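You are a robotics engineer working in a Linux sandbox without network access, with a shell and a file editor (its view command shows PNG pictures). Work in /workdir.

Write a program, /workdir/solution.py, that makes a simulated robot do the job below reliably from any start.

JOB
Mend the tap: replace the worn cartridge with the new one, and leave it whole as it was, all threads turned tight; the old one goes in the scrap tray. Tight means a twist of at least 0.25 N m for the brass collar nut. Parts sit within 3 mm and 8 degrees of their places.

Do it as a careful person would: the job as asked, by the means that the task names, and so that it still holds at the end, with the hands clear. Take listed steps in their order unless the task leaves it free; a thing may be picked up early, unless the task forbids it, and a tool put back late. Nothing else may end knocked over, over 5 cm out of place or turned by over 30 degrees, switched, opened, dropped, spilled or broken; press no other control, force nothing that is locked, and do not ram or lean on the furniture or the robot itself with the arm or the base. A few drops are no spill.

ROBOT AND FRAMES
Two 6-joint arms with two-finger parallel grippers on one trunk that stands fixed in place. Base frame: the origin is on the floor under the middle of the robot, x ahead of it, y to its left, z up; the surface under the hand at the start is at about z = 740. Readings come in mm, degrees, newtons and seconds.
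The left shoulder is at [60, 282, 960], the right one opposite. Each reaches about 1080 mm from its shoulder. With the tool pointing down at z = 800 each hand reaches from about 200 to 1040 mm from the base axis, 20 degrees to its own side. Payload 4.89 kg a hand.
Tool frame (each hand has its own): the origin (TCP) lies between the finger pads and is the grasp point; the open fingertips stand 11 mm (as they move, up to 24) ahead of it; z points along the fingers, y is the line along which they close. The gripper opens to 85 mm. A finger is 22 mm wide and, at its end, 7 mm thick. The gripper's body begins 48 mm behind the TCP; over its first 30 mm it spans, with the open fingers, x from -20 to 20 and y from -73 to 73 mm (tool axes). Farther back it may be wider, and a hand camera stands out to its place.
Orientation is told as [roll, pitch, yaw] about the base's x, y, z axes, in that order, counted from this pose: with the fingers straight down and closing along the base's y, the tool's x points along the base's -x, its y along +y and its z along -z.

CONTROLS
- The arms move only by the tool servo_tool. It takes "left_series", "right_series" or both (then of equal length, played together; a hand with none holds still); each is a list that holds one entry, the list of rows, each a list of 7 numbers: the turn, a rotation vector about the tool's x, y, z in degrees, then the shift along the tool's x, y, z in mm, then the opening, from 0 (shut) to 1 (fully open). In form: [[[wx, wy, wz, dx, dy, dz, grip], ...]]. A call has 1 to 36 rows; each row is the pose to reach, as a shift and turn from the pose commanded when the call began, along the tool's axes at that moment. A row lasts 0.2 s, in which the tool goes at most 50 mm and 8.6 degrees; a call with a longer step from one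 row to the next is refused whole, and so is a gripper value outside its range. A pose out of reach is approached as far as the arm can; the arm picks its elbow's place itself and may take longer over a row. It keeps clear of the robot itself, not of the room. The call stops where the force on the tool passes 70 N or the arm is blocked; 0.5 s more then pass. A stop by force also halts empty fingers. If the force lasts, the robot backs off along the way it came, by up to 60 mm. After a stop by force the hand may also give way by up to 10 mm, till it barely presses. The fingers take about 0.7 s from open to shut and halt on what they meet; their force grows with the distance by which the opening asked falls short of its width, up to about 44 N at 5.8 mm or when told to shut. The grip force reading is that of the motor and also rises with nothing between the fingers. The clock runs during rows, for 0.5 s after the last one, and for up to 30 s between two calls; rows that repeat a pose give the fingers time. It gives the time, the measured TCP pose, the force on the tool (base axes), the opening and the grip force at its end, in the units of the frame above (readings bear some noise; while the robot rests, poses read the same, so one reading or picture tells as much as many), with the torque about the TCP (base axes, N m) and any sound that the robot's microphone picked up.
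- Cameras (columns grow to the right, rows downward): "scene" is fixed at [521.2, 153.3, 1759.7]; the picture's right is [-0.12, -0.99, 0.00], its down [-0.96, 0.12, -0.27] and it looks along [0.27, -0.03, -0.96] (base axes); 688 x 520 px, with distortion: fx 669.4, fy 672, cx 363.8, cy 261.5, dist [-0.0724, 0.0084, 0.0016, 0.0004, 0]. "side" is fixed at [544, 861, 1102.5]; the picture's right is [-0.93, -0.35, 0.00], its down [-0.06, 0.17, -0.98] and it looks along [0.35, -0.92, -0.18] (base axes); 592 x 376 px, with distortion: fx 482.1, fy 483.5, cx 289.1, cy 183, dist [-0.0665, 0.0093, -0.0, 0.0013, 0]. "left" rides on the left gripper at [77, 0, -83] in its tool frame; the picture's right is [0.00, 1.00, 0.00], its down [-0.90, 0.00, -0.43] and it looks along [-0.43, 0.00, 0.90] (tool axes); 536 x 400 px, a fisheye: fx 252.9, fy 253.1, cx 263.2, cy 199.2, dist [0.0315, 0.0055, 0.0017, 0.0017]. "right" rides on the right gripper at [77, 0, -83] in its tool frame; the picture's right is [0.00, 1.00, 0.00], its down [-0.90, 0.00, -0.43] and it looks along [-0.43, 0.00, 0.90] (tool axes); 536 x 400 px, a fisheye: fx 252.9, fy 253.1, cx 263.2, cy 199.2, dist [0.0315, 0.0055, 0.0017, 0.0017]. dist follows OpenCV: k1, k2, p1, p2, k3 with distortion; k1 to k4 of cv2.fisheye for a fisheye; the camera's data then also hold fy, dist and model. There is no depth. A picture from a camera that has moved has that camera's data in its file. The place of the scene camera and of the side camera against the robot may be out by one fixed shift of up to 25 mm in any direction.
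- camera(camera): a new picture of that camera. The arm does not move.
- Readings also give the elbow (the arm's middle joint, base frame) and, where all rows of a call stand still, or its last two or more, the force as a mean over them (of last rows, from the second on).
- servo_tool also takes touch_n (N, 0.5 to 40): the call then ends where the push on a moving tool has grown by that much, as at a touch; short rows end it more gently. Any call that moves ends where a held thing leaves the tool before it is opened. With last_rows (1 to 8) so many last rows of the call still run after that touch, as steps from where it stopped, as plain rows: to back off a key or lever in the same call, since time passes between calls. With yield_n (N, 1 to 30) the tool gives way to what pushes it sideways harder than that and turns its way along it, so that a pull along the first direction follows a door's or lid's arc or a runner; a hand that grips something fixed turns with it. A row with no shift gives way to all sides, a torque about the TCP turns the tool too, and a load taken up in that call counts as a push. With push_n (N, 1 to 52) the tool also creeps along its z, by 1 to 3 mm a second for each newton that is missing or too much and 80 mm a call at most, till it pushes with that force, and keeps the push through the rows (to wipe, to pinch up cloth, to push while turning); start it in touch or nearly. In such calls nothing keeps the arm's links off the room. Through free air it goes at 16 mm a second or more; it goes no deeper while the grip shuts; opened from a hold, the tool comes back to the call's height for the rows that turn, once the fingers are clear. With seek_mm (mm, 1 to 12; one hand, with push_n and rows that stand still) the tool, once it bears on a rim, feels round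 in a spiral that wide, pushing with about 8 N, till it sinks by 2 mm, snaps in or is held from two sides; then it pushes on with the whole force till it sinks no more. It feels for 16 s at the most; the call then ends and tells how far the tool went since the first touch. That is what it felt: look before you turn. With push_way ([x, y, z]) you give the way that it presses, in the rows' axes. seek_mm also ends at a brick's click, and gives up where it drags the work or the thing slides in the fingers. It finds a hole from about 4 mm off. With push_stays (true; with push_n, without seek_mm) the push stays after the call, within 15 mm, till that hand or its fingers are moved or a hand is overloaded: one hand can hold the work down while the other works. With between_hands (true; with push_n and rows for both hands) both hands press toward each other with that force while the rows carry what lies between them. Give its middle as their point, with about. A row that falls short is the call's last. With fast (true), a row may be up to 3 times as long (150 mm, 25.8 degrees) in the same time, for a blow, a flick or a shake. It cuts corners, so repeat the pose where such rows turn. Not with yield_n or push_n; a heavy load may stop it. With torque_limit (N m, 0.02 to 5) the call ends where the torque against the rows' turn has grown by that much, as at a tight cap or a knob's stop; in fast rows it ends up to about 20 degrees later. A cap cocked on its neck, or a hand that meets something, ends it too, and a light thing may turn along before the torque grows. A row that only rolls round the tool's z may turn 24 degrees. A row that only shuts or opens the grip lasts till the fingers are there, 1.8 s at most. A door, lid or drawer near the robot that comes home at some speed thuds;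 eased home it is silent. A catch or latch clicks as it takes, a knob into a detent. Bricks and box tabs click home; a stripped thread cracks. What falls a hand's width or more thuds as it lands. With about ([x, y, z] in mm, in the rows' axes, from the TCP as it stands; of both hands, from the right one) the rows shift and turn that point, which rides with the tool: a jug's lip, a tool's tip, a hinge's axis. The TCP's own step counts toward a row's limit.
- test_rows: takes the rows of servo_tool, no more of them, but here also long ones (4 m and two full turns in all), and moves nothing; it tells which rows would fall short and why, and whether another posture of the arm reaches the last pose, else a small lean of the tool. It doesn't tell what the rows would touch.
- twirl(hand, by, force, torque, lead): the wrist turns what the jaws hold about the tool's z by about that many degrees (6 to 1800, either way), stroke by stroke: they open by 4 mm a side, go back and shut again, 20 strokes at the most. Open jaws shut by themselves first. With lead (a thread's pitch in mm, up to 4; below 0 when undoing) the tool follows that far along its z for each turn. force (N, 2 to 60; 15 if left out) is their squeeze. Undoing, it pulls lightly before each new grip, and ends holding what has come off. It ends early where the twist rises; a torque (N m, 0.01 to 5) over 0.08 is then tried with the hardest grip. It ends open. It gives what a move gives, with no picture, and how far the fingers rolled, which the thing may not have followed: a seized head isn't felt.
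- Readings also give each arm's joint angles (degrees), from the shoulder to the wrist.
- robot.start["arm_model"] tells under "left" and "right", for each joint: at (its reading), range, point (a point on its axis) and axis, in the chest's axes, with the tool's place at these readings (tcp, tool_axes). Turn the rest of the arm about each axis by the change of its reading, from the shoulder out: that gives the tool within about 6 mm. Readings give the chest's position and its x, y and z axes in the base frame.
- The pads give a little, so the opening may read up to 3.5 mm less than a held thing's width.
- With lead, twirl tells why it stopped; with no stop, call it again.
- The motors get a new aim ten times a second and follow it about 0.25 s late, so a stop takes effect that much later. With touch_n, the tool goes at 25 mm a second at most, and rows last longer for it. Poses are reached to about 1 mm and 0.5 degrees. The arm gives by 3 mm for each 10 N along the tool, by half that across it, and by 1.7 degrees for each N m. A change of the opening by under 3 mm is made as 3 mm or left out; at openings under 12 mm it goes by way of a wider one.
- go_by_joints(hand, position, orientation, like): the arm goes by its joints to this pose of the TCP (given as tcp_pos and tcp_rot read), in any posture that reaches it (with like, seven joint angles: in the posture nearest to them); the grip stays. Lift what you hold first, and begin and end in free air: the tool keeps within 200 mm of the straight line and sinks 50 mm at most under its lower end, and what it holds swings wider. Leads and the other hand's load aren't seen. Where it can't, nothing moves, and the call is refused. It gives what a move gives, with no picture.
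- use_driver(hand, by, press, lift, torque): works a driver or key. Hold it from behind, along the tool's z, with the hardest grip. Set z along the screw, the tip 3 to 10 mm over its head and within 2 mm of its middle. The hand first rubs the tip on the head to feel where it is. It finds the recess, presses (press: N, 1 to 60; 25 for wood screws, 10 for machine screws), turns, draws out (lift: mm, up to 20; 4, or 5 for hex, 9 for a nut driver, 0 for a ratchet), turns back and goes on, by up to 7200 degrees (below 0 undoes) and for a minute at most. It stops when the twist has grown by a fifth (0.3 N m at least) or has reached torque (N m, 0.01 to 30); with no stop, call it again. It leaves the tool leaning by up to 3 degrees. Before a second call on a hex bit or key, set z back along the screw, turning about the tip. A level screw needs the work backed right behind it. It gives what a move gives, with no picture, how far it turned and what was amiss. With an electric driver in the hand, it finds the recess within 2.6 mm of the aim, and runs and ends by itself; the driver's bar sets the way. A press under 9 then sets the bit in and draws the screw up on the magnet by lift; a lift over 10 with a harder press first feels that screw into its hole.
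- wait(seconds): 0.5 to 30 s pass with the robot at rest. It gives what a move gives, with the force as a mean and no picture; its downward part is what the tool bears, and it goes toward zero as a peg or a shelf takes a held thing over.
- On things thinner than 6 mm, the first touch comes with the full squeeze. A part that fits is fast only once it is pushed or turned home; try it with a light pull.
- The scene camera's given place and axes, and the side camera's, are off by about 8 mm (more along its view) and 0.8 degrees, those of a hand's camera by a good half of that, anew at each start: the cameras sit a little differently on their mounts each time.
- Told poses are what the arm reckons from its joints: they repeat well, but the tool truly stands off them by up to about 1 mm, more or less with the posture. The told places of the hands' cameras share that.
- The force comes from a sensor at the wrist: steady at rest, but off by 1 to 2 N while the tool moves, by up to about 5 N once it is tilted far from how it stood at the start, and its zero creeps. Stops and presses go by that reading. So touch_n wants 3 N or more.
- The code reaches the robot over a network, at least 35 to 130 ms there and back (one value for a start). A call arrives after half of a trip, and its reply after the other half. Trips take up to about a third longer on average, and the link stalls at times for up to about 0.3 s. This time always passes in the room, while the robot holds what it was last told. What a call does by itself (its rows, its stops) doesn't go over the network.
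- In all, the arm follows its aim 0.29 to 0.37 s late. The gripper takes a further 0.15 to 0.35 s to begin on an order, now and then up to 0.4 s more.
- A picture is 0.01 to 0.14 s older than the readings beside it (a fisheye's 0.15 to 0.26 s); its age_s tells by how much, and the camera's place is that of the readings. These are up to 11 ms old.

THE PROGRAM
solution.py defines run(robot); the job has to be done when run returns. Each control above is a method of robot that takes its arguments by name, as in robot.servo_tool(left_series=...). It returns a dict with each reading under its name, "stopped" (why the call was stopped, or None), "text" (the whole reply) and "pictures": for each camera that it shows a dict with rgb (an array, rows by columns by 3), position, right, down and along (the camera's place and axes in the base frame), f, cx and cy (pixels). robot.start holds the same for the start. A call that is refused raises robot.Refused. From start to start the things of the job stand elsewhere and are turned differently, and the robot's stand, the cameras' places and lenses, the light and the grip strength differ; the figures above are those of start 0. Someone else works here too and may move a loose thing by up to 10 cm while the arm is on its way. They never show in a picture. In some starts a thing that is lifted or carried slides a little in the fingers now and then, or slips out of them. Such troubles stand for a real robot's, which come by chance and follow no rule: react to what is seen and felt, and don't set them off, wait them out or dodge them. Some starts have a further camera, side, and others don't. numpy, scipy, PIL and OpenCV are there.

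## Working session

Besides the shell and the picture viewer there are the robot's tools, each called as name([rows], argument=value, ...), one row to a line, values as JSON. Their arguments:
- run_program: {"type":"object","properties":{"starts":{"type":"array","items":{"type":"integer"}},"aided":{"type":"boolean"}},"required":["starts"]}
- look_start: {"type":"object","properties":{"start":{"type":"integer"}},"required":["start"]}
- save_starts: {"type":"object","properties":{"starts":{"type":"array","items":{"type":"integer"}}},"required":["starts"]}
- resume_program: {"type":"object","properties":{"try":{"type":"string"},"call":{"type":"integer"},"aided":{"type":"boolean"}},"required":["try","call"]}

Start 0 reads:
time: 0.0
left_tcp_pos: [482.5, 286.5, 1169.5]
left_tcp_rot: [0.1, -0.1, 0.0]
left_ft_force: [-0.1, -0.2, 0.3]
left_torque: [0.03, -0.01, 0.0]
left_width: 85.3
left_finger_force: 0.1
left_joint angles: [0.0, -9.3, 0.0, 94.6, 85.4, 90.1, 0.0]
left_elbow: [-8.9, 412.9, 1379.0]
right_tcp_pos: [544.2, -134.8, 1079.3]
right_tcp_rot: [0.0, 0.0, 0.0]
right_ft_force: [-0.2, -0.3, -0.1]
right_torque: [0.05, -0.03, 0.0]
right_width: 85.3
right_finger_force: 0.0
right_joint angles: [16.7, 7.9, 0.0, 90.9, 98.8, 90.0, 16.7]
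right_elbow: [113.9, -397.1, 1381.0]
chest position: [-0.1, -0.1, 960.0]
chest axes: [[1.0, 0.0, 0.0], [0.0, 1.0, 0.0], [0.0, 0.0, 1.0]]
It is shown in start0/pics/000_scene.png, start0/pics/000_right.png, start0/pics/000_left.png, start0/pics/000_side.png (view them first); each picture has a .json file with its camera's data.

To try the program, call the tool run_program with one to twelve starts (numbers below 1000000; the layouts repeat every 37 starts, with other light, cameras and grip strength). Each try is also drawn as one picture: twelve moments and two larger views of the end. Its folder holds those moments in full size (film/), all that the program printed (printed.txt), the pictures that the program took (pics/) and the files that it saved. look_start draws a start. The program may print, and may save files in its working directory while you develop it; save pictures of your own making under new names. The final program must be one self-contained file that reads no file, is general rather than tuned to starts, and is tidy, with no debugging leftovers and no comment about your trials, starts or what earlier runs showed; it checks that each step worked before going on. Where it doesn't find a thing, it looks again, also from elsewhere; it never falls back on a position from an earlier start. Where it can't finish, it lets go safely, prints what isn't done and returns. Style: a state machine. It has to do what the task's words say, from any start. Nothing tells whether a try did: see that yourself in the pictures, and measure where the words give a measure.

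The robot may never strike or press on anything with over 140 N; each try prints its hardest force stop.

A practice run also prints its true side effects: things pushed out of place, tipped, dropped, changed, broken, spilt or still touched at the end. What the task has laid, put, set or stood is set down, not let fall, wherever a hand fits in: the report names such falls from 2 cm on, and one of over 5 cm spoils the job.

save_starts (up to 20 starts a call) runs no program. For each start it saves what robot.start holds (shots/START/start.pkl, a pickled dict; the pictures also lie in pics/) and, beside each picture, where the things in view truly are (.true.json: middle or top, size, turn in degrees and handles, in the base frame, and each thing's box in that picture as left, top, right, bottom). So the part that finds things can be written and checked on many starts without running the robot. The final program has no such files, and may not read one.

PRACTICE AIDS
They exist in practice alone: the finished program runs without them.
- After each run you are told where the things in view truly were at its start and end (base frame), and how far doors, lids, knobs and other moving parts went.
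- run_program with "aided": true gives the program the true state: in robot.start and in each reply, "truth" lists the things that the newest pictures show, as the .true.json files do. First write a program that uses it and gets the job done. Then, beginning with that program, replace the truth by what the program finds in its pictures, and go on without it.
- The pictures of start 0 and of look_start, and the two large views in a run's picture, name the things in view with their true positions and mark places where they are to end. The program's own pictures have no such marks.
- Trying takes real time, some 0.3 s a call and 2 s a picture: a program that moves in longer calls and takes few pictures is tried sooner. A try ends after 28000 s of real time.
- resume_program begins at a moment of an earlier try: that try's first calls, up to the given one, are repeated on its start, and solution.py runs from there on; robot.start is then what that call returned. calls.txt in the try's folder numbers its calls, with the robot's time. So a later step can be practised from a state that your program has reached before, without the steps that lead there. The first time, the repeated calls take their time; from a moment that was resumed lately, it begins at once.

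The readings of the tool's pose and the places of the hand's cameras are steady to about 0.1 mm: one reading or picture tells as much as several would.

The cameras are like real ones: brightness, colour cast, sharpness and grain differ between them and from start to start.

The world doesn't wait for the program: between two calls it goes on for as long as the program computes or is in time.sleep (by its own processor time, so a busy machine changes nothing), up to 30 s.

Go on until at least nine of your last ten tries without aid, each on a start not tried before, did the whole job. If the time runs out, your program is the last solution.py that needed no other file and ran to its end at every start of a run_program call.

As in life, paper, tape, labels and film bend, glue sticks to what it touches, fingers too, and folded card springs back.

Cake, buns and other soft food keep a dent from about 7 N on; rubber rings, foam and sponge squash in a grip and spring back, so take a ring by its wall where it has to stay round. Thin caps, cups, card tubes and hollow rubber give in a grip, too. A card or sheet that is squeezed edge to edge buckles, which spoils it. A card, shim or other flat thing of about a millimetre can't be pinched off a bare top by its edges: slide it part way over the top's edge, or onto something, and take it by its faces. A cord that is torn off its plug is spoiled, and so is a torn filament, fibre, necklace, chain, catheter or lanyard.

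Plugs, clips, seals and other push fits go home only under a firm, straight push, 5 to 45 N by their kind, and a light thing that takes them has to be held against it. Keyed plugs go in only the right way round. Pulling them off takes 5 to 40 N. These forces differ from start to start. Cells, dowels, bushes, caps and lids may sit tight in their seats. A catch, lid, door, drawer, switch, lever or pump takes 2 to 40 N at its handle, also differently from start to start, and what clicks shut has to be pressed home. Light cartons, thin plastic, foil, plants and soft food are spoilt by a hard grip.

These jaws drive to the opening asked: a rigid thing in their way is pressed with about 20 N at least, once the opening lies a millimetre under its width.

```bash
cd /workdir; ls -laR . | head -50; cat start0/pics/*.json; nproc; python3 -c "import cv2, scipy, numpy; print(cv2.__version__, scipy.__version__, numpy.__version__)"
```

```text
.:
total 16
drwxr-xr-x  4 agent agent 4096 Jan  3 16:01 .
drwxr-xr-x 22 root  root  4096 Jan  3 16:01 ..
drwxr-xr-x  2 agent agent 4096 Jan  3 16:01 pics
drwxr-xr-x  3 agent agent 4096 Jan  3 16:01 start0

./pics:
total 8
drwxr-xr-x 2 agent agent 4096 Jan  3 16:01 .
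drwxr-xr-x 4 agent agent 4096 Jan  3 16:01 ..

./start0:
total 12
drwxr-xr-x 3 agent agent 4096 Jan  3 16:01 .
drwxr-xr-x 4 agent agent 4096 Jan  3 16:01 ..
drwxr-xr-x 2 agent agent 4096 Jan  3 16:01 pics

./start0/pics:
total 1356
drwxr-xr-x 2 agent agent   4096 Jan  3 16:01 .
drwxr-xr-x 3 agent agent   4096 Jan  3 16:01 ..
-rw-r--r-- 1 agent agent    268 Jan  1  1970 000_left.json
-rw-r--r-- 1 agent agent 317321 Jan  1  1970 000_left.png
-rw-r--r-- 1 agent agent    267 Jan  1  1970 000_right.json
-rw-r--r-- 1 agent agent 274819 Jan  1  1970 000_right.png
-rw-r--r-- 1 agent agent    275 Jan  1  1970 000_scene.json
-rw-r--r-- 1 agent agent 394909 Jan  1  1970 000_scene.png
-rw-r--r-- 1 agent agent    272 Jan  1  1970 000_side.json
-rw-r--r-- 1 agent agent 368284 Jan  1  1970 000_side.png
{"position": [405.3, 286.0, 1252.3], "right": [0.0001, 1.0, 0.0004], "down": [0.9018, -0.0002, 0.4323], "along": [0.4323, 0.0003, -0.9018], "f": 252.9, "cx": 263.2, "cy": 199.2, "fy": 253.1, "dist": [0.0315, 0.0055, 0.0017, 0.0017], "model": "fisheye", "age_s": 0.206}{"position": [465.9, -134.6, 1162.5], "right": [0.0002, 1.0, -0.0003], "down": [0.9021, 0.0, 0.4315], "along": [0.4315, -0.0004, -0.9021], "f": 252.9, "cx": 263.2, "cy": 199.2, "fy": 253.1, "dist": [0.0315, 0.0055, 0.0017, 0.0017], "model": "fisheye", "age_s": 0.198}{"position": [521.2, 153.3, 1759.7], "right": [-0.1245, -0.9922, 0.0], "down": [-0.9551, 0.1199, -0.2709], "along": [0.2688, -0.0337, -0.9626], "f": 669.4, "cx": 363.8, "cy": 261.5, "fy": 672.0, "dist": [-0.0724, 0.0084, 0.0016, 0.0004, 0], "model": "radial", "age_s": 0.055}{"position": [544.0, 861.0, 1102.5], "right": [-0.9349, -0.3548, 0.0], "down": [-0.0644, 0.1696, -0.9834], "along": [0.349, -0.9194, -0.1814], "f": 482.1, "cx": 289.1, "cy": 183.0, "fy": 483.5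, "dist": [-0.0665, 0.0093, -0.0, 0.0013, 0], "model": "radial", "age_s": 0.099}2
4.12.0 1.16.1 2.3.5
```

View /workdir/start0/pics/000_scene.png

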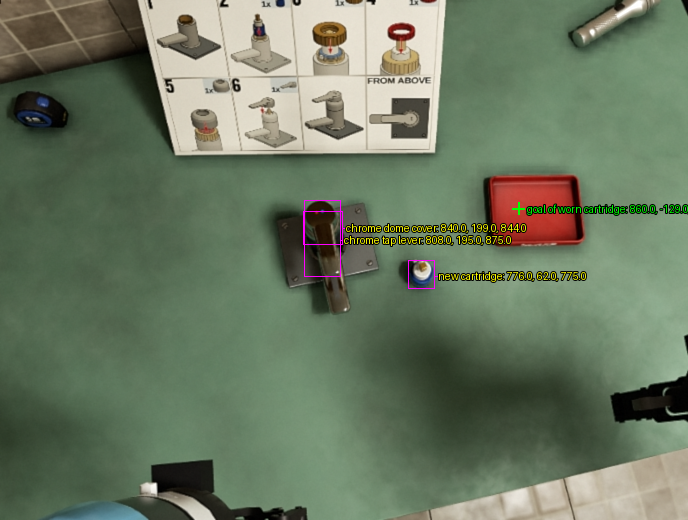

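View /workdir/start0/pics/000_right.png

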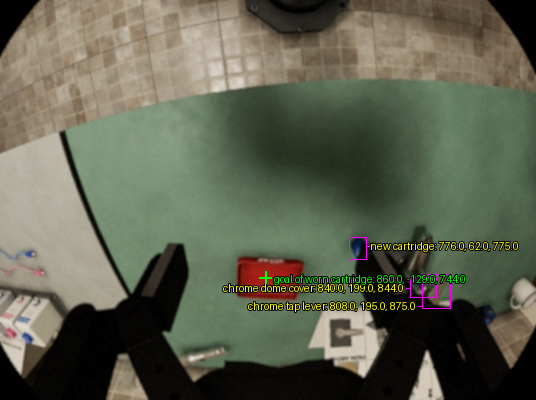

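View /workdir/start0/pics/000_left.png

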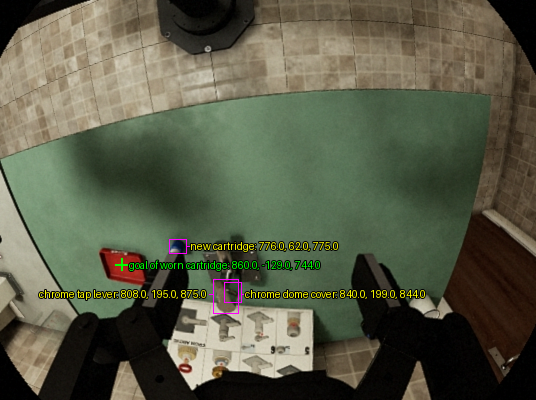

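View /workdir/start0/pics/000_side.png

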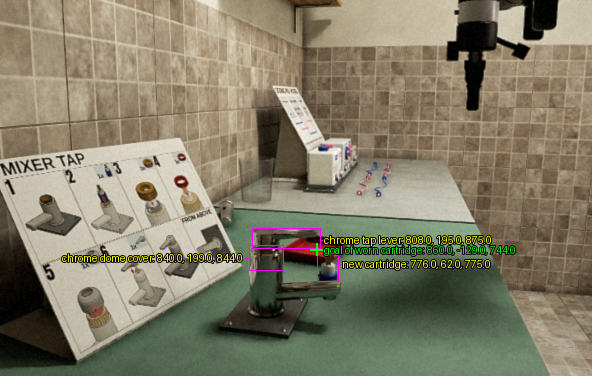

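save_starts(starts=[0,1,2,3,4,5,6,7,8,9,10,11,12,13,14,15,16,17,18,19])

```text
shots/0: start.pkl, pics/000_scene.true.json, pics/000_right.true.json, pics/000_left.true.json, pics/000_side.true.json
shots/1: start.pkl, pics/000_scene.true.json, pics/000_right.true.json, pics/000_left.true.json, pics/000_side.true.json
shots/2: start.pkl, pics/000_scene.true.json, pics/000_right.true.json, pics/000_left.true.json, pics/000_side.true.json
shots/3: start.pkl, pics/000_scene.true.json, pics/000_right.true.json, pics/000_left.true.json, pics/000_side.true.json
shots/4: start.pkl, pics/000_scene.true.json, pics/000_right.true.json, pics/000_left.true.json, pics/000_side.true.json
shots/5: start.pkl, pics/000_scene.true.json, pics/000_right.true.json, pics/000_left.true.json, pics/000_side.true.json
shots/6: start.pkl, pics/000_scene.true.json, pics/000_right.true.json, pics/000_left.true.json, pics/000_side.true.json
shots/7: start.pkl, pics/000_scene.true.json, pics/000_right.true.json, pics/000_left.true.json, pics/000_side.true.json
shots/8: start.pkl, pics/000_scene.true.json, pics/000_right.true.json, pics/000_left.true.json, pics/000_side.true.json
shots/9: start.pkl, pics/000_scene.true.json, pics/000_right.true.json, pics/000_left.true.json, pics/000_side.true.json
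shots/10: start.pkl, pics/000_scene.true.json, pics/000_right.true.json, pics/000_left.true.json, pics/000_side.true.json
shots/11: start.pkl, pics/000_scene.true.json, pics/000_right.true.json, pics/000_left.true.json, pics/000_side.true.json
shots/12: start.pkl, pics/000_scene.true.json, pics/000_right.true.json, pics/000_left.true.json, pics/000_side.true.json
shots/13: start.pkl, pics/000_scene.true.json, pics/000_right.true.json, pics/000_left.true.json, pics/000_side.true.json
shots/14: start.pkl, pics/000_scene.true.json, pics/000_right.true.json, pics/000_left.true.json, pics/000_side.true.json
shots/15: start.pkl, pics/000_scene.true.json, pics/000_right.true.json, pics/000_left.true.json, pics/000_side.true.json
shots/16: start.pkl, pics/000_scene.true.json, pics/000_right.true.json, pics/000_left.true.json, pics/000_side.true.json
shots/17: start.pkl, pics/000_scene.true.json, pics/000_right.true.json, pics/000_left.true.json, pics/000_side.true.json
shots/18: start.pkl, pics/000_scene.true.json, pics/000_right.true.json, pics/000_left.true.json, pics/000_side.true.json
shots/19: start.pkl, pics/000_scene.true.json, pics/000_right.true.json, pics/000_left.true.json, pics/000_side.true.json
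```

save_starts(starts=[20,21,22,23,24,25,26,27,28,29,30,31,32,33,34,35,36])

```text
shots/20: start.pkl, pics/000_scene.true.json, pics/000_right.true.json, pics/000_left.true.json, pics/000_side.true.json
shots/21: start.pkl, pics/000_scene.true.json, pics/000_right.true.json, pics/000_left.true.json, pics/000_side.true.json
shots/22: start.pkl, pics/000_scene.true.json, pics/000_right.true.json, pics/000_left.true.json, pics/000_side.true.json
shots/23: start.pkl, pics/000_scene.true.json, pics/000_right.true.json, pics/000_left.true.json, pics/000_side.true.json
shots/24: start.pkl, pics/000_scene.true.json, pics/000_right.true.json, pics/000_left.true.json, pics/000_side.true.json
shots/25: start.pkl, pics/000_scene.true.json, pics/000_right.true.json, pics/000_left.true.json, pics/000_side.true.json
shots/26: start.pkl, pics/000_scene.true.json, pics/000_right.true.json, pics/000_left.true.json, pics/000_side.true.json
shots/27: start.pkl, pics/000_scene.true.json, pics/000_right.true.json, pics/000_left.true.json, pics/000_side.true.json
shots/28: start.pkl, pics/000_scene.true.json, pics/000_right.true.json, pics/000_left.true.json, pics/000_side.true.json
shots/29: start.pkl, pics/000_scene.true.json, pics/000_right.true.json, pics/000_left.true.json, pics/000_side.true.json
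shots/30: start.pkl, pics/000_scene.true.json, pics/000_right.true.json, pics/000_left.true.json, pics/000_side.true.json
shots/31: start.pkl, pics/000_scene.true.json, pics/000_right.true.json, pics/000_left.true.json, pics/000_side.true.json
shots/32: start.pkl, pics/000_scene.true.json, pics/000_right.true.json, pics/000_left.true.json, pics/000_side.true.json
shots/33: start.pkl, pics/000_scene.true.json, pics/000_right.true.json, pics/000_left.true.json, pics/000_side.true.json
shots/34: start.pkl, pics/000_scene.true.json, pics/000_right.true.json, pics/000_left.true.json, pics/000_side.true.json
shots/35: start.pkl, pics/000_scene.true.json, pics/000_right.true.json, pics/000_left.true.json, pics/000_side.true.json
shots/36: start.pkl, pics/000_scene.true.json, pics/000_right.true.json, pics/000_left.true.json, pics/000_side.true.json
```

```bash
cd /workdir; ls shots/0 shots/0/pics; cat shots/0/pics/000_scene.true.json; echo; cat shots/0/pics/000_side.true.json; python3 -c "
import pickle
d=pickle.load(open('shots/0/start.pkl','rb'))
for k,v in d.items():
    if k=='pictures':
        for c,p in v.items(): print(c,{a:(b.shape if a=='rgb' else b) for a,b in p.items()})
    else: print(k,':',v)
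"
```

```text
shots/0:
pics
start.pkl

shots/0/pics:
000_left.json
000_left.png
000_left.true.json
000_right.json
000_right.png
000_right.true.json
000_scene.json
000_scene.png
000_scene.true.json
000_side.json
000_side.png
000_side.true.json
{"time_s": 0.0, "things": [{"name": "new cartridge", "centre": [776.0, 62.0, 775.0], "size": [35.0, 38.0, 70.0], "yaw": 113.0, "tilt": 0, "foot_top_z": [740.0, 810.0], "box": [408, 260, 434, 288]}, {"name": "chrome dome cover", "centre": [840.0, 199.0, 844.0], "size": [54.0, 54.0, 32.0], "yaw": -83.0, "tilt": 0, "foot_top_z": [828.0, 860.0], "box": [303, 211, 342, 244]}, {"name": "chrome tap lever", "centre": [808.0, 195.0, 875.0], "size": [44.0, 107.0, 29.0], "yaw": -83.0, "tilt": 0, "foot_top_z": [861.0, 890.0], "box": [304, 200, 340, 276]}, {"name": "scrap tray inside", "top": [860.0, -129.0, 744.0], "size": [128.0, 98.0], "yaw": -95.0}]}
{"time_s": 0.0, "things": [{"name": "new cartridge", "centre": [776.0, 62.0, 775.0], "size": [35.0, 38.0, 70.0], "yaw": 113.0, "tilt": 0, "foot_top_z": [740.0, 810.0], "box": [317, 253, 338, 281]}, {"name": "chrome dome cover", "centre": [840.0, 199.0, 844.0], "size": [54.0, 54.0, 32.0], "yaw": -83.0, "tilt": 0, "foot_top_z": [828.0, 860.0], "box": [249, 245, 283, 270]}, {"name": "chrome tap lever", "centre": [808.0, 195.0, 875.0], "size": [44.0, 107.0, 29.0], "yaw": -83.0, "tilt": 0, "foot_top_z": [861.0, 890.0], "box": [252, 228, 320, 248]}, {"name": "scrap tray inside", "top": [860.0, -129.0, 744.0], "size": [128.0, 98.0], "yaw": -95.0}]}stopped : None
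text : time: 0.0
left_tcp_pos: [482.5, 286.5, 1169.5]
left_tcp_rot: [0.1, -0.1, 0.0]
left_ft_force: [-0.1, -0.2, 0.3]
left_torque: [0.03, -0.01, 0.0]
left_width: 85.3
left_finger_force: 0.1
left_joint angles: [0.0, -9.3, 0.0, 94.6, 85.4, 90.1, 0.0]
left_elbow: [-8.9, 412.9, 1379.0]
right_tcp_pos: [544.2, -134.8, 1079.3]
right_tcp_rot: [0.0, 0.0, 0.0]
right_ft_force: [-0.2, -0.3, -0.1]
right_torque: [0.05, -0.03, 0.0]
right_width: 85.3
right_finger_force: 0.0
right_joint angles: [16.7, 7.9, 0.0, 90.9, 98.8, 90.0, 16.7]
right_elbow: [113.9, -397.1, 1381.0]
chest position: [-0.1, -0.1, 960.0]
chest axes: [[1.0, 0.0, 0.0], [0.0, 1.0, 0.0], [0.0, 0.0, 1.0]]
time : 0.0
left_tcp_pos : [482.5, 286.5, 1169.5]
left_tcp_rot : [0.1, -0.1, 0.0]
left_ft_force : [-0.1, -0.2, 0.3]
left_torque : [0.03, -0.01, 0.0]
left_width : 85.3
left_finger_force : 0.1
left_joint angles : [0.0, -9.3, 0.0, 94.6, 85.4, 90.1, 0.0]
left_elbow : [-8.9, 412.9, 1379.0]
right_tcp_pos : [544.2, -134.8, 1079.3]
right_tcp_rot : [0.0, 0.0, 0.0]
right_ft_force : [-0.2, -0.3, -0.1]
right_torque : [0.05, -0.03, 0.0]
right_width : 85.3
right_finger_force : 0.0
right_joint angles : [16.7, 7.9, 0.0, 90.9, 98.8, 90.0, 16.7]
right_elbow : [113.9, -397.1, 1381.0]
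chest position : [-0.1, -0.1, 960.0]
chest axes : [[1.0, 0.0, 0.0], [0.0, 1.0, 0.0], [0.0, 0.0, 1.0]]
scene {'position': array([ 521.2,  153.3, 1759.7]), 'right': array([-0.1245, -0.9922,  0.    ]), 'down': array([-0.9551,  0.1199, -0.2709]), 'along': array([ 0.2688, -0.0337, -0.9626]), 'f': 669.4, 'cx': 363.8, 'cy': 261.5, 'fy': 672.0, 'dist': array([-0.0724,  0.0084,  0.0016,  0.0004,  0.    ]), 'model': 'radial', 'age_s': 0.055, 'rgb': (520, 688, 3)}
right {'position': array([ 465.9, -134.6, 1162.5]), 'right': array([ 2.e-04,  1.e+00, -3.e-04]), 'down': array([0.9021, 0.    , 0.4315]), 'along': array([ 4.315e-01, -4.000e-04, -9.021e-01]), 'f': 252.9, 'cx': 263.2, 'cy': 199.2, 'fy': 253.1, 'dist': array([0.0315, 0.0055, 0.0017, 0.0017]), 'model': 'fisheye', 'age_s': 0.198, 'rgb': (400, 536, 3)}
left {'position': array([ 405.3,  286. , 1252.3]), 'right': array([1.e-04, 1.e+00, 4.e-04]), 'down': array([ 9.018e-01, -2.000e-04,  4.323e-01]), 'along': array([ 4.323e-01,  3.000e-04, -9.018e-01]), 'f': 252.9, 'cx': 263.2, 'cy': 199.2, 'fy': 253.1, 'dist': array([0.0315, 0.0055, 0.0017, 0.0017]), 'model': 'fisheye', 'age_s': 0.206, 'rgb': (400, 536, 3)}
side {'position': array([ 544. ,  861. , 1102.5]), 'right': array([-0.9349, -0.3548,  0.    ]), 'down': array([-0.0644,  0.1696, -0.9834]), 'along': array([ 0.349 , -0.9194, -0.1814]), 'f': 482.1, 'cx': 289.1, 'cy': 183.0, 'fy': 483.5, 'dist': array([-0.0665,  0.0093, -0.    ,  0.0013,  0.    ]), 'model': 'radial', 'age_s': 0.099, 'rgb': (376, 592, 3)}
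arm_model : {'left': {'at': [-0.02, -9.28, 0.01, 94.59, 85.39, 90.06, 0.0], 'range': [[-170.0, 170.0], [-95.0, 112.0], [0.0, 0.0], [2.0, 164.0], [-66.0, 273.0], [-170.0, 170.0], [-175.0, 175.0]], 'point': [[60.0, 420.0, 0.0], [60.0, 282.0, 0.0], [60.0, 282.0, 0.0], [-8.5, 413.0, 419.4], [382.2, 413.1, 451.5], [382.2, 286.1, 451.5], [482.4, 286.2, 351.6]], 'axis': [[0.0, 0.0, -1.0], [-0.0003, 1.0, 0.0], [0.0, 0.0, 0.0], [-0.0003, 1.0, 0.0], [0.0003, -1.0, 0.0], [1.0, 0.0003, 0.0014], [-0.0014, -0.001, 1.0]], 'slides': [False, False, False, False, False, False, False], 'tcp': [482.6, 286.4, 209.6], 'tool_axes': [[-1.0, -0.0002, -0.0014], [-0.0002, 1.0, 0.001], [0.0014, 0.001, -1.0]]}, 'right': {'at': [16.69, 7.86, 0.0, 90.9, 98.8, 90.0, 16.7], 'range': [[-170.0, 170.0], [-95.0, 112.0], [0.0, 0.0], [2.0, 164.0], [-66.0, 273.0], [-170.0, 170.0], [-175.0, 175.0]], 'point': [[60.0, -420.0, 0.0], [20.4, -287.8, 0.0], [20.4, -287.8, 0.0], [113.7, -396.6, 421.0], [484.8, -285.3, 361.3], [448.3, -163.7, 361.3], [544.2, -134.9, 261.3]], 'axis': [[0.0, 0.0, 1.0], [-0.2872, 0.9579, 0.0], [0.0, 0.0, 0.0], [-0.2872, 0.9579, 0.0], [0.2872, -0.9579, 0.0], [-0.9579, -0.2872, -0.0005], [0.0005, 0.0001, -1.0]], 'slides': [False, False, False, False, False, False, False], 'tcp': [544.2, -134.9, 119.3], 'tool_axes': [[-1.0, 0.0002, -0.0005], [0.0002, 1.0, 0.0001], [0.0005, 0.0001, -1.0]]}}
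```

```bash
cd /workdir; python3 -c "
import pickle,json,glob
for s in range(37):
    d=pickle.load(open(f'shots/{s}/start.pkl','rb'))
    th={}
    for f in glob.glob(f'shots/{s}/pics/*.true.json'):
        for t in json.load(open(f))['things']: th[t['name']]=t
    print(s, [k for k in d if isinstance(d[k],dict) and 'rgb' in d[k]], d['left_tcp_pos'], d['right_tcp_pos'], d['chest position'], d['scene']['position'], d['scene']['rgb'].shape)
    for n,t in th.items(): print('    ',n,t.get('centre',t.get('top')),t['size'],t['yaw'],t.get('foot_top_z'))
"
```

```text
Traceback (most recent call last):
  File "<string>", line 8, in <module>
    print(s, [k for k in d if isinstance(d[k],dict) and 'rgb' in d[k]], d['left_tcp_pos'], d['right_tcp_pos'], d['chest position'], d['scene']['position'], d['scene']['rgb'].shape)
                                                                                                                                    ~^^^^^^^^^
KeyError: 'scene'
```

```bash
cd /workdir; mkdir -p tmp; python3 -c "
import pickle,cv2,numpy as np
ims=[]
for s in range(12):
    d=pickle.load(open(f'shots/{s}/start.pkl','rb'))
    im=cv2.resize(d['scene']['rgb'][...,::-1],(516,390),interpolation=cv2.INTER_AREA).copy()
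    cv2.putText(im,str(s),(5,25),0,0.8,(0,255,255),2)
    ims.append(im)
cv2.imwrite('tmp/m.png',np.vstack([np.hstack(ims[i:i+3]) for i in range(0,12,3)]))
"
```

```text
Traceback (most recent call last):
  File "<string>", line 6, in <module>
    im=cv2.resize(d['scene']['rgb'][...,::-1],(516,390),interpolation=cv2.INTER_AREA).copy()
                  ~^^^^^^^^^
KeyError: 'scene'
```

View /workdir/tmp/m.png

```text
The path /workdir/tmp/m.png does not exist. Please provide a valid path.
```

```bash
cd /workdir; python3 -c "
import pickle,json,glob
for s in range(37):
    d=pickle.load(open(f'shots/{s}/start.pkl','rb'))
    P=d['pictures']
    th={}
    for f in glob.glob(f'shots/{s}/pics/*.true.json'):
        for t in json.load(open(f))['things']: th[t['name']]=t
    print(s, list(P)[3:], d['left_tcp_pos'], d['right_tcp_pos'], P['scene']['position'], P['scene']['rgb'].shape[:2],P['left']['rgb'].shape[:2],P['left']['f'])
    print('    ',' | '.join(f\"{n.split()[-1] if 'tray' not in n else 'tray'} {[int(x) for x in t.get('centre',t.get('top'))]} {[int(x) for x in t['size']]} {t['yaw']:.0f}\" for n,t in th.items()))
"
```

```text
0 ['side'] [482.5, 286.5, 1169.5] [544.2, -134.8, 1079.3] [ 521.2  153.3 1759.7] (520, 688) (400, 536) 252.9
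     cartridge [776, 62, 775] [35, 38, 70] 113 | cover [840, 199, 844] [54, 54, 32] -83 | lever [808, 195, 875] [44, 107, 29] -83 | tray [860, -129, 744] [128, 98] -95
1 ['side'] [555.9, 284.0, 1151.0] [514.7, -223.2, 1095.4] [ 346.   112.1 1701.2] (520, 688) (400, 536) 252.9
     cartridge [736, -120, 775] [35, 38, 70] -109 | cover [777, 50, 844] [54, 54, 32] -98 | lever [746, 55, 875] [44, 107, 29] -98 | tray [606, -44, 744] [128, 98] -55 | tray [606, -44, 751] [140, 110, 22] -55
2 ['side'] [503.0, 247.2, 1139.1] [660.1, -285.1, 1070.5] [ 434.3  -31.3 1779.5] (520, 688) (400, 536) 252.9
     cartridge [588, -63, 775] [35, 38, 70] 8 | cover [756, 66, 844] [54, 54, 32] -101 | lever [725, 72, 875] [44, 107, 29] -101 | tray [718, -126, 744] [128, 98] 17 | tray [718, -126, 751] [140, 110, 22] 17
3 ['side'] [615.0, 286.1, 1141.0] [632.8, -212.6, 1095.3] [ 139.8   92.3 2080.2] (520, 688) (400, 536) 252.9
     cartridge [531, 27, 775] [35, 38, 70] -154 | cover [731, 117, 844] [54, 54, 32] -91 | lever [699, 117, 875] [44, 107, 29] -91 | tray [755, -215, 744] [128, 98] -98 | tray [755, -215, 751] [140, 110, 22] -98
4 ['side'] [614.4, 443.1, 1067.3] [468.7, -73.0, 1152.5] [ 505.3  -48.7 1762.8] (520, 688) (400, 536) 252.9
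     cartridge [751, 117, 775] [35, 38, 70] 65 | cover [792, 288, 844] [54, 54, 32] -83 | lever [761, 284, 875] [44, 107, 29] -83 | tray [889, -52, 744] [128, 98] -106
5 ['side'] [615.4, 457.3, 1154.9] [548.7, -115.2, 1120.2] [ 612.8  -32.8 1723. ] (520, 688) (400, 536) 252.9
     cartridge [904, 245, 775] [35, 38, 70] -138 | cover [800, 219, 844] [54, 54, 32] -77 | lever [769, 213, 875] [44, 107, 29] -77 | tray [788, -39, 744] [128, 98] 132
6 ['side'] [516.3, 218.3, 1114.3] [616.9, -251.1, 1096.4] [ 519.3  231.  1695.6] (520, 688) (400, 536) 252.9
     cartridge [615, 88, 775] [35, 38, 70] 50 | cover [745, 48, 844] [54, 54, 32] -94 | lever [713, 50, 875] [44, 107, 29] -94 | tray [786, -129, 744] [128, 98] -89 | tray [786, -129, 751] [140, 110, 22] -89
7 ['side'] [527.2, 189.7, 1156.0] [604.8, -270.8, 1141.0] [ 743.2  -43.9 1814.5] (520, 688) (400, 536) 252.9
     cartridge [865, -118, 775] [35, 38, 70] -168 | cover [830, 110, 844] [54, 54, 32] -97 | lever [799, 114, 875] [44, 107, 29] -97 | tray [713, -222, 744] [128, 98] -106 | tray [713, -222, 751] [140, 110, 22] -106
8 ['side'] [611.6, 507.6, 1120.5] [560.3, 22.2, 1070.0] [ 456.6  -67.6 1739.4] (520, 688) (400, 536) 252.9
     cartridge [511, 259, 775] [35, 38, 70] -56 | cover [683, 330, 844] [54, 54, 32] -79 | lever [652, 324, 875] [44, 107, 29] -79 | tray [737, 3, 744] [128, 98] -55 | tray [737, 3, 751] [140, 110, 22] -55
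9 ['side'] [579.5, 274.3, 1106.3] [535.6, -165.6, 1066.5] [ 445.9   80.5 1707. ] (520, 688) (400, 536) 252.9
     cartridge [792, -103, 775] [35, 38, 70] -144 | cover [786, 111, 844] [54, 54, 32] -91 | lever [755, 111, 875] [44, 107, 29] -91 | tray [740, -254, 744] [128, 98] -103 | tray [740, -254, 751] [140, 110, 22] -103
10 ['side'] [500.0, 253.5, 1162.7] [530.5, -180.7, 1110.0] [ 808.2   -7.  1798.8] (520, 688) (400, 536) 252.9
     cartridge [608, -71, 775] [35, 38, 70] 94 | cover [736, 117, 844] [54, 54, 32] -90 | lever [705, 117, 875] [44, 107, 29] -90 | tray [809, -215, 744] [128, 98] -118
11 ['side'] [589.8, 351.8, 1094.6] [548.4, -114.6, 1139.3] [ 510.2  124.5 1716.8] (520, 688) (400, 536) 252.9
     cartridge [933, 195, 775] [35, 38, 70] -25 | cover [836, 224, 844] [54, 54, 32] -84 | lever [805, 220, 875] [44, 107, 29] -84 | tray [852, -20, 744] [128, 98] -150
12 ['side'] [590.4, 208.1, 1075.4] [590.0, -166.3, 1102.2] [ 620.3  304.5 1735.5] (520, 688) (400, 536) 252.9
     cartridge [714, 40, 775] [35, 38, 70] 1 | cover [886, 82, 844] [54, 54, 32] -92 | lever [855, 83, 875] [44, 107, 29] -92 | tray [794, -200, 744] [128, 98] 178 | tray [794, -200, 751] [140, 110, 22] 178
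13 ['side'] [458.6, 321.9, 1165.1] [473.3, -30.2, 1105.4] [ 417.8  248.4 1792.1] (520, 688) (400, 536) 252.9
     cartridge [737, 114, 775] [35, 38, 70] 66 | cover [723, 278, 844] [54, 54, 32] -85 | lever [692, 276, 875] [44, 107, 29] -85 | tray [652, -77, 744] [128, 98] -57 | tray [652, -77, 751] [140, 110, 22] -57
14 ['side'] [472.3, 44.4, 1123.9] [573.4, -339.7, 1166.8] [ 539.7 -208.6 1756.3] (520, 688) (400, 536) 252.9
     cartridge [889, -335, 775] [35, 38, 70] -114 | cover [877, -142, 844] [54, 54, 32] -104 | lever [847, -134, 875] [44, 107, 29] -104 | tray [705, -223, 744] [128, 98] 110
15 ['side'] [527.1, 291.4, 1165.1] [534.3, -169.6, 1115.7] [ 455.3 -150.8 2070. ] (520, 688) (400, 536) 252.9
     cartridge [773, 236, 775] [35, 38, 70] 121 | cover [880, 144, 844] [54, 54, 32] -92 | lever [849, 145, 875] [44, 107, 29] -92 | tray [821, -112, 744] [128, 98] -69
16 ['side'] [508.3, 430.5, 1109.1] [469.6, -69.4, 1149.4] [ 576.3 -123.2 1716.3] (520, 688) (400, 536) 252.9
     cartridge [803, 163, 775] [35, 38, 70] -69 | cover [797, 304, 844] [54, 54, 32] -75 | lever [766, 296, 875] [44, 107, 29] -75 | tray [816, -40, 744] [128, 98] -89
17 ['side'] [640.8, 346.6, 1135.6] [545.8, -127.6, 1141.5] [ 355.   177.6 1709.8] (520, 688) (400, 536) 252.9
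     cartridge [690, 50, 775] [35, 38, 70] -178 | cover [719, 192, 844] [54, 54, 32] -80 | lever [688, 187, 875] [44, 107, 29] -80 | tray [791, -97, 744] [128, 98] -68 | leaflet [930, 248, 873] [420, 193, 265] -85
18 ['side'] [563.6, 480.9, 1141.5] [463.1, -102.5, 1158.3] [ 544.4  271.5 1821.8] (520, 688) (400, 536) 252.9
     cartridge [801, 133, 775] [35, 38, 70] -148 | cover [862, 276, 844] [54, 54, 32] -84 | lever [831, 273, 875] [44, 107, 29] -84 | tray [958, -52, 744] [128, 98] -63
19 ['side'] [444.6, 585.4, 1153.3] [473.7, 21.4, 1103.9] [ 530.2  358.8 1832.6] (520, 688) (400, 536) 252.9
     cartridge [644, 240, 775] [35, 38, 70] 48 | cover [827, 455, 844] [54, 54, 32] -76 | lever [797, 447, 875] [44, 107, 29] -76 | tray [879, 326, 744] [128, 98] 15
20 ['side'] [572.4, 520.1, 1105.0] [474.0, -6.5, 1112.4] [ 814.   185.3 1800.4] (520, 688) (400, 536) 252.9
     cartridge [854, 224, 775] [35, 38, 70] -48 | cover [858, 348, 844] [54, 54, 32] -81 | lever [827, 343, 875] [44, 107, 29] -81 | tray [879, 54, 744] [128, 98] -74
21 ['side'] [490.4, 271.3, 1151.1] [599.3, -287.8, 1146.0] [ 472.  -150.6 1743.5] (520, 688) (400, 536) 252.9
     cartridge [816, -49, 775] [35, 38, 70] -12 | cover [820, 68, 844] [54, 54, 32] -98 | lever [788, 72, 875] [44, 107, 29] -98 | tray [700, -164, 744] [128, 98] 96 | tray [700, -164, 751] [140, 110, 22] 96
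22 ['side'] [565.2, 202.0, 1150.4] [613.9, -319.3, 1089.2] [ 528.3   76.4 1794.7] (520, 688) (400, 536) 252.9
     cartridge [617, -168, 775] [35, 38, 70] -5 | cover [799, 31, 844] [54, 54, 32] -99 | lever [768, 36, 875] [44, 107, 29] -99 | tray [806, -208, 744] [128, 98] -108 | tray [806, -208, 751] [140, 110, 22] -108
23 ['side'] [551.2, 489.9, 1157.8] [474.3, -4.9, 1171.0] [ 450.4  262.1 1794. ] (520, 688) (400, 536) 252.9
     cartridge [828, 214, 775] [35, 38, 70] -63 | cover [826, 337, 844] [54, 54, 32] -80 | lever [795, 331, 875] [44, 107, 29] -80 | tray [967, 64, 744] [128, 98] -106
24 ['side'] [625.0, 425.1, 1155.3] [552.7, -95.1, 1104.4] [ 522.7  261.8 1745.4] (520, 688) (400, 536) 252.9
     cartridge [865, 179, 775] [35, 38, 70] -83 | cover [831, 330, 844] [54, 54, 32] -75 | lever [801, 322, 875] [44, 107, 29] -75 | tray [894, -1, 744] [128, 98] -95
25 ['side'] [588.4, 375.6, 1114.3] [554.7, -83.7, 1102.0] [ 614.1  385.7 1731.3] (520, 688) (400, 536) 252.9
     cartridge [881, 63, 775] [35, 38, 70] 34 | cover [899, 217, 844] [54, 54, 32] -86 | lever [868, 214, 875] [44, 107, 29] -86 | tray [701, 81, 744] [128, 98] 108 | tray [701, 81, 751] [140, 110, 22] 108
26 ['side'] [535.3, 166.2, 1141.1] [534.2, -281.5, 1123.9] [ 497.    49.3 1829.7] (520, 688) (400, 536) 252.9
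     cartridge [822, -119, 775] [35, 38, 70] 12 | cover [756, 10, 844] [54, 54, 32] -94 | lever [725, 12, 875] [44, 107, 29] -94 | tray [525, -42, 744] [128, 98] -132 | tray [525, -42, 751] [140, 110, 22] -132
27 ['side'] [540.2, 347.2, 1101.4] [547.6, -119.6, 1137.4] [ 477.1  -15.8 1762.9] (520, 688) (400, 536) 252.9
     cartridge [615, 206, 775] [35, 38, 70] 28 | cover [758, 240, 844] [54, 54, 32] -84 | lever [727, 237, 875] [44, 107, 29] -84 | tray [814, -71, 744] [128, 98] -92
28 ['side'] [552.7, 522.2, 1174.4] [472.6, -45.2, 1133.7] [ 417.3  193.2 1753.5] (520, 688) (400, 536) 252.9
     cartridge [668, 116, 775] [35, 38, 70] -107 | cover [745, 279, 844] [54, 54, 32] -80 | lever [714, 274, 875] [44, 107, 29] -80 | tray [781, 1, 744] [128, 98] -86
29 ['side'] [511.3, 228.4, 1158.3] [522.9, -202.1, 1100.7] [ 533.6   89.6 1757.3] (520, 688) (400, 536) 252.9
     cartridge [737, 122, 775] [35, 38, 70] 147 | cover [889, 100, 844] [54, 54, 32] -92 | lever [857, 102, 875] [44, 107, 29] -92 | tray [814, -112, 744] [128, 98] -75
30 ['side'] [568.6, 354.7, 1153.5] [546.2, -126.0, 1152.3] [ 354.3  185.2 1765. ] (520, 688) (400, 536) 252.9
     cartridge [552, -5, 775] [35, 38, 70] 47 | cover [772, 108, 844] [54, 54, 32] -93 | lever [740, 110, 875] [44, 107, 29] -93 | tray [758, -92, 744] [128, 98] -83
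31 ['side'] [612.2, 350.2, 1134.2] [539.5, -153.3, 1096.3] [ 441.8  180.2 1702.7] (520, 688) (400, 536) 252.9
     cartridge [720, 121, 775] [35, 38, 70] 97 | cover [837, 116, 844] [54, 54, 32] -102 | lever [806, 123, 875] [44, 107, 29] -102 | tray [763, -127, 744] [128, 98] 54 | tray [763, -127, 751] [140, 110, 22] 54
32 ['side'] [564.8, 486.3, 1154.5] [557.3, -51.9, 1092.3] [ 518.2  462.1 1786.8] (520, 688) (400, 536) 252.9
     cartridge [640, 223, 775] [35, 38, 70] -113 | cover [863, 230, 844] [54, 54, 32] -89 | lever [832, 229, 875] [44, 107, 29] -89 | tray [790, -52, 744] [128, 98] 126 | tray [790, -52, 751] [140, 110, 22] 126
33 ['side'] [480.0, 512.7, 1103.2] [558.5, -45.7, 1091.5] [ 346.3  250.  2127.3] (520, 688) (400, 536) 252.9
     cartridge [625, 165, 775] [35, 38, 70] 163 | cover [815, 357, 844] [54, 54, 32] -79 | lever [784, 351, 875] [44, 107, 29] -79 | tray [857, 165, 744] [128, 98] -173
34 ['side'] [470.9, 56.3, 1142.7] [637.1, -456.5, 1076.3] [ 429.3 -258.  1724.6] (520, 688) (400, 536) 252.9
     cartridge [766, -232, 775] [35, 38, 70] 123 | cover [748, -73, 844] [54, 54, 32] -102 | lever [717, -67, 875] [44, 107, 29] -102 | tray [642, -359, 744] [128, 98] -73 | tray [642, -359, 751] [140, 110, 22] -73
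35 ['side'] [553.1, 459.0, 1167.0] [473.9, -18.5, 1107.8] [ 448.3  114.3 1739.9] (520, 688) (400, 536) 252.9
     cartridge [655, 130, 775] [35, 38, 70] -1 | cover [718, 291, 844] [54, 54, 32] -82 | lever [687, 287, 875] [44, 107, 29] -82 | tray [697, -18, 744] [128, 98] -42 | tray [697, -18, 751] [140, 110, 22] -42
36 ['side'] [529.1, 267.0, 1107.9] [529.4, -184.1, 1105.8] [ 553.8 -176.2 1804.1] (520, 688) (400, 536) 252.9
     cartridge [632, -31, 775] [35, 38, 70] 52 | cover [860, 71, 844] [54, 54, 32] -98 | lever [829, 75, 875] [44, 107, 29] -98 | tray [871, -284, 744] [128, 98] -97
```

```bash
cd /workdir; mkdir -p tmp; python3 -c "
import pickle,cv2,numpy as np
ims=[]
for s in range(12):
    d=pickle.load(open(f'shots/{s}/start.pkl','rb'))['pictures']
    im=cv2.resize(d['scene']['rgb'][...,::-1],(516,390),interpolation=cv2.INTER_AREA).copy()
    cv2.putText(im,str(s),(5,25),0,0.8,(0,255,255),2)
    ims.append(im)
cv2.imwrite('tmp/m.png',np.vstack([np.hstack(ims[i:i+3]) for i in range(0,12,3)]))
"
```

```text
(no output)
```

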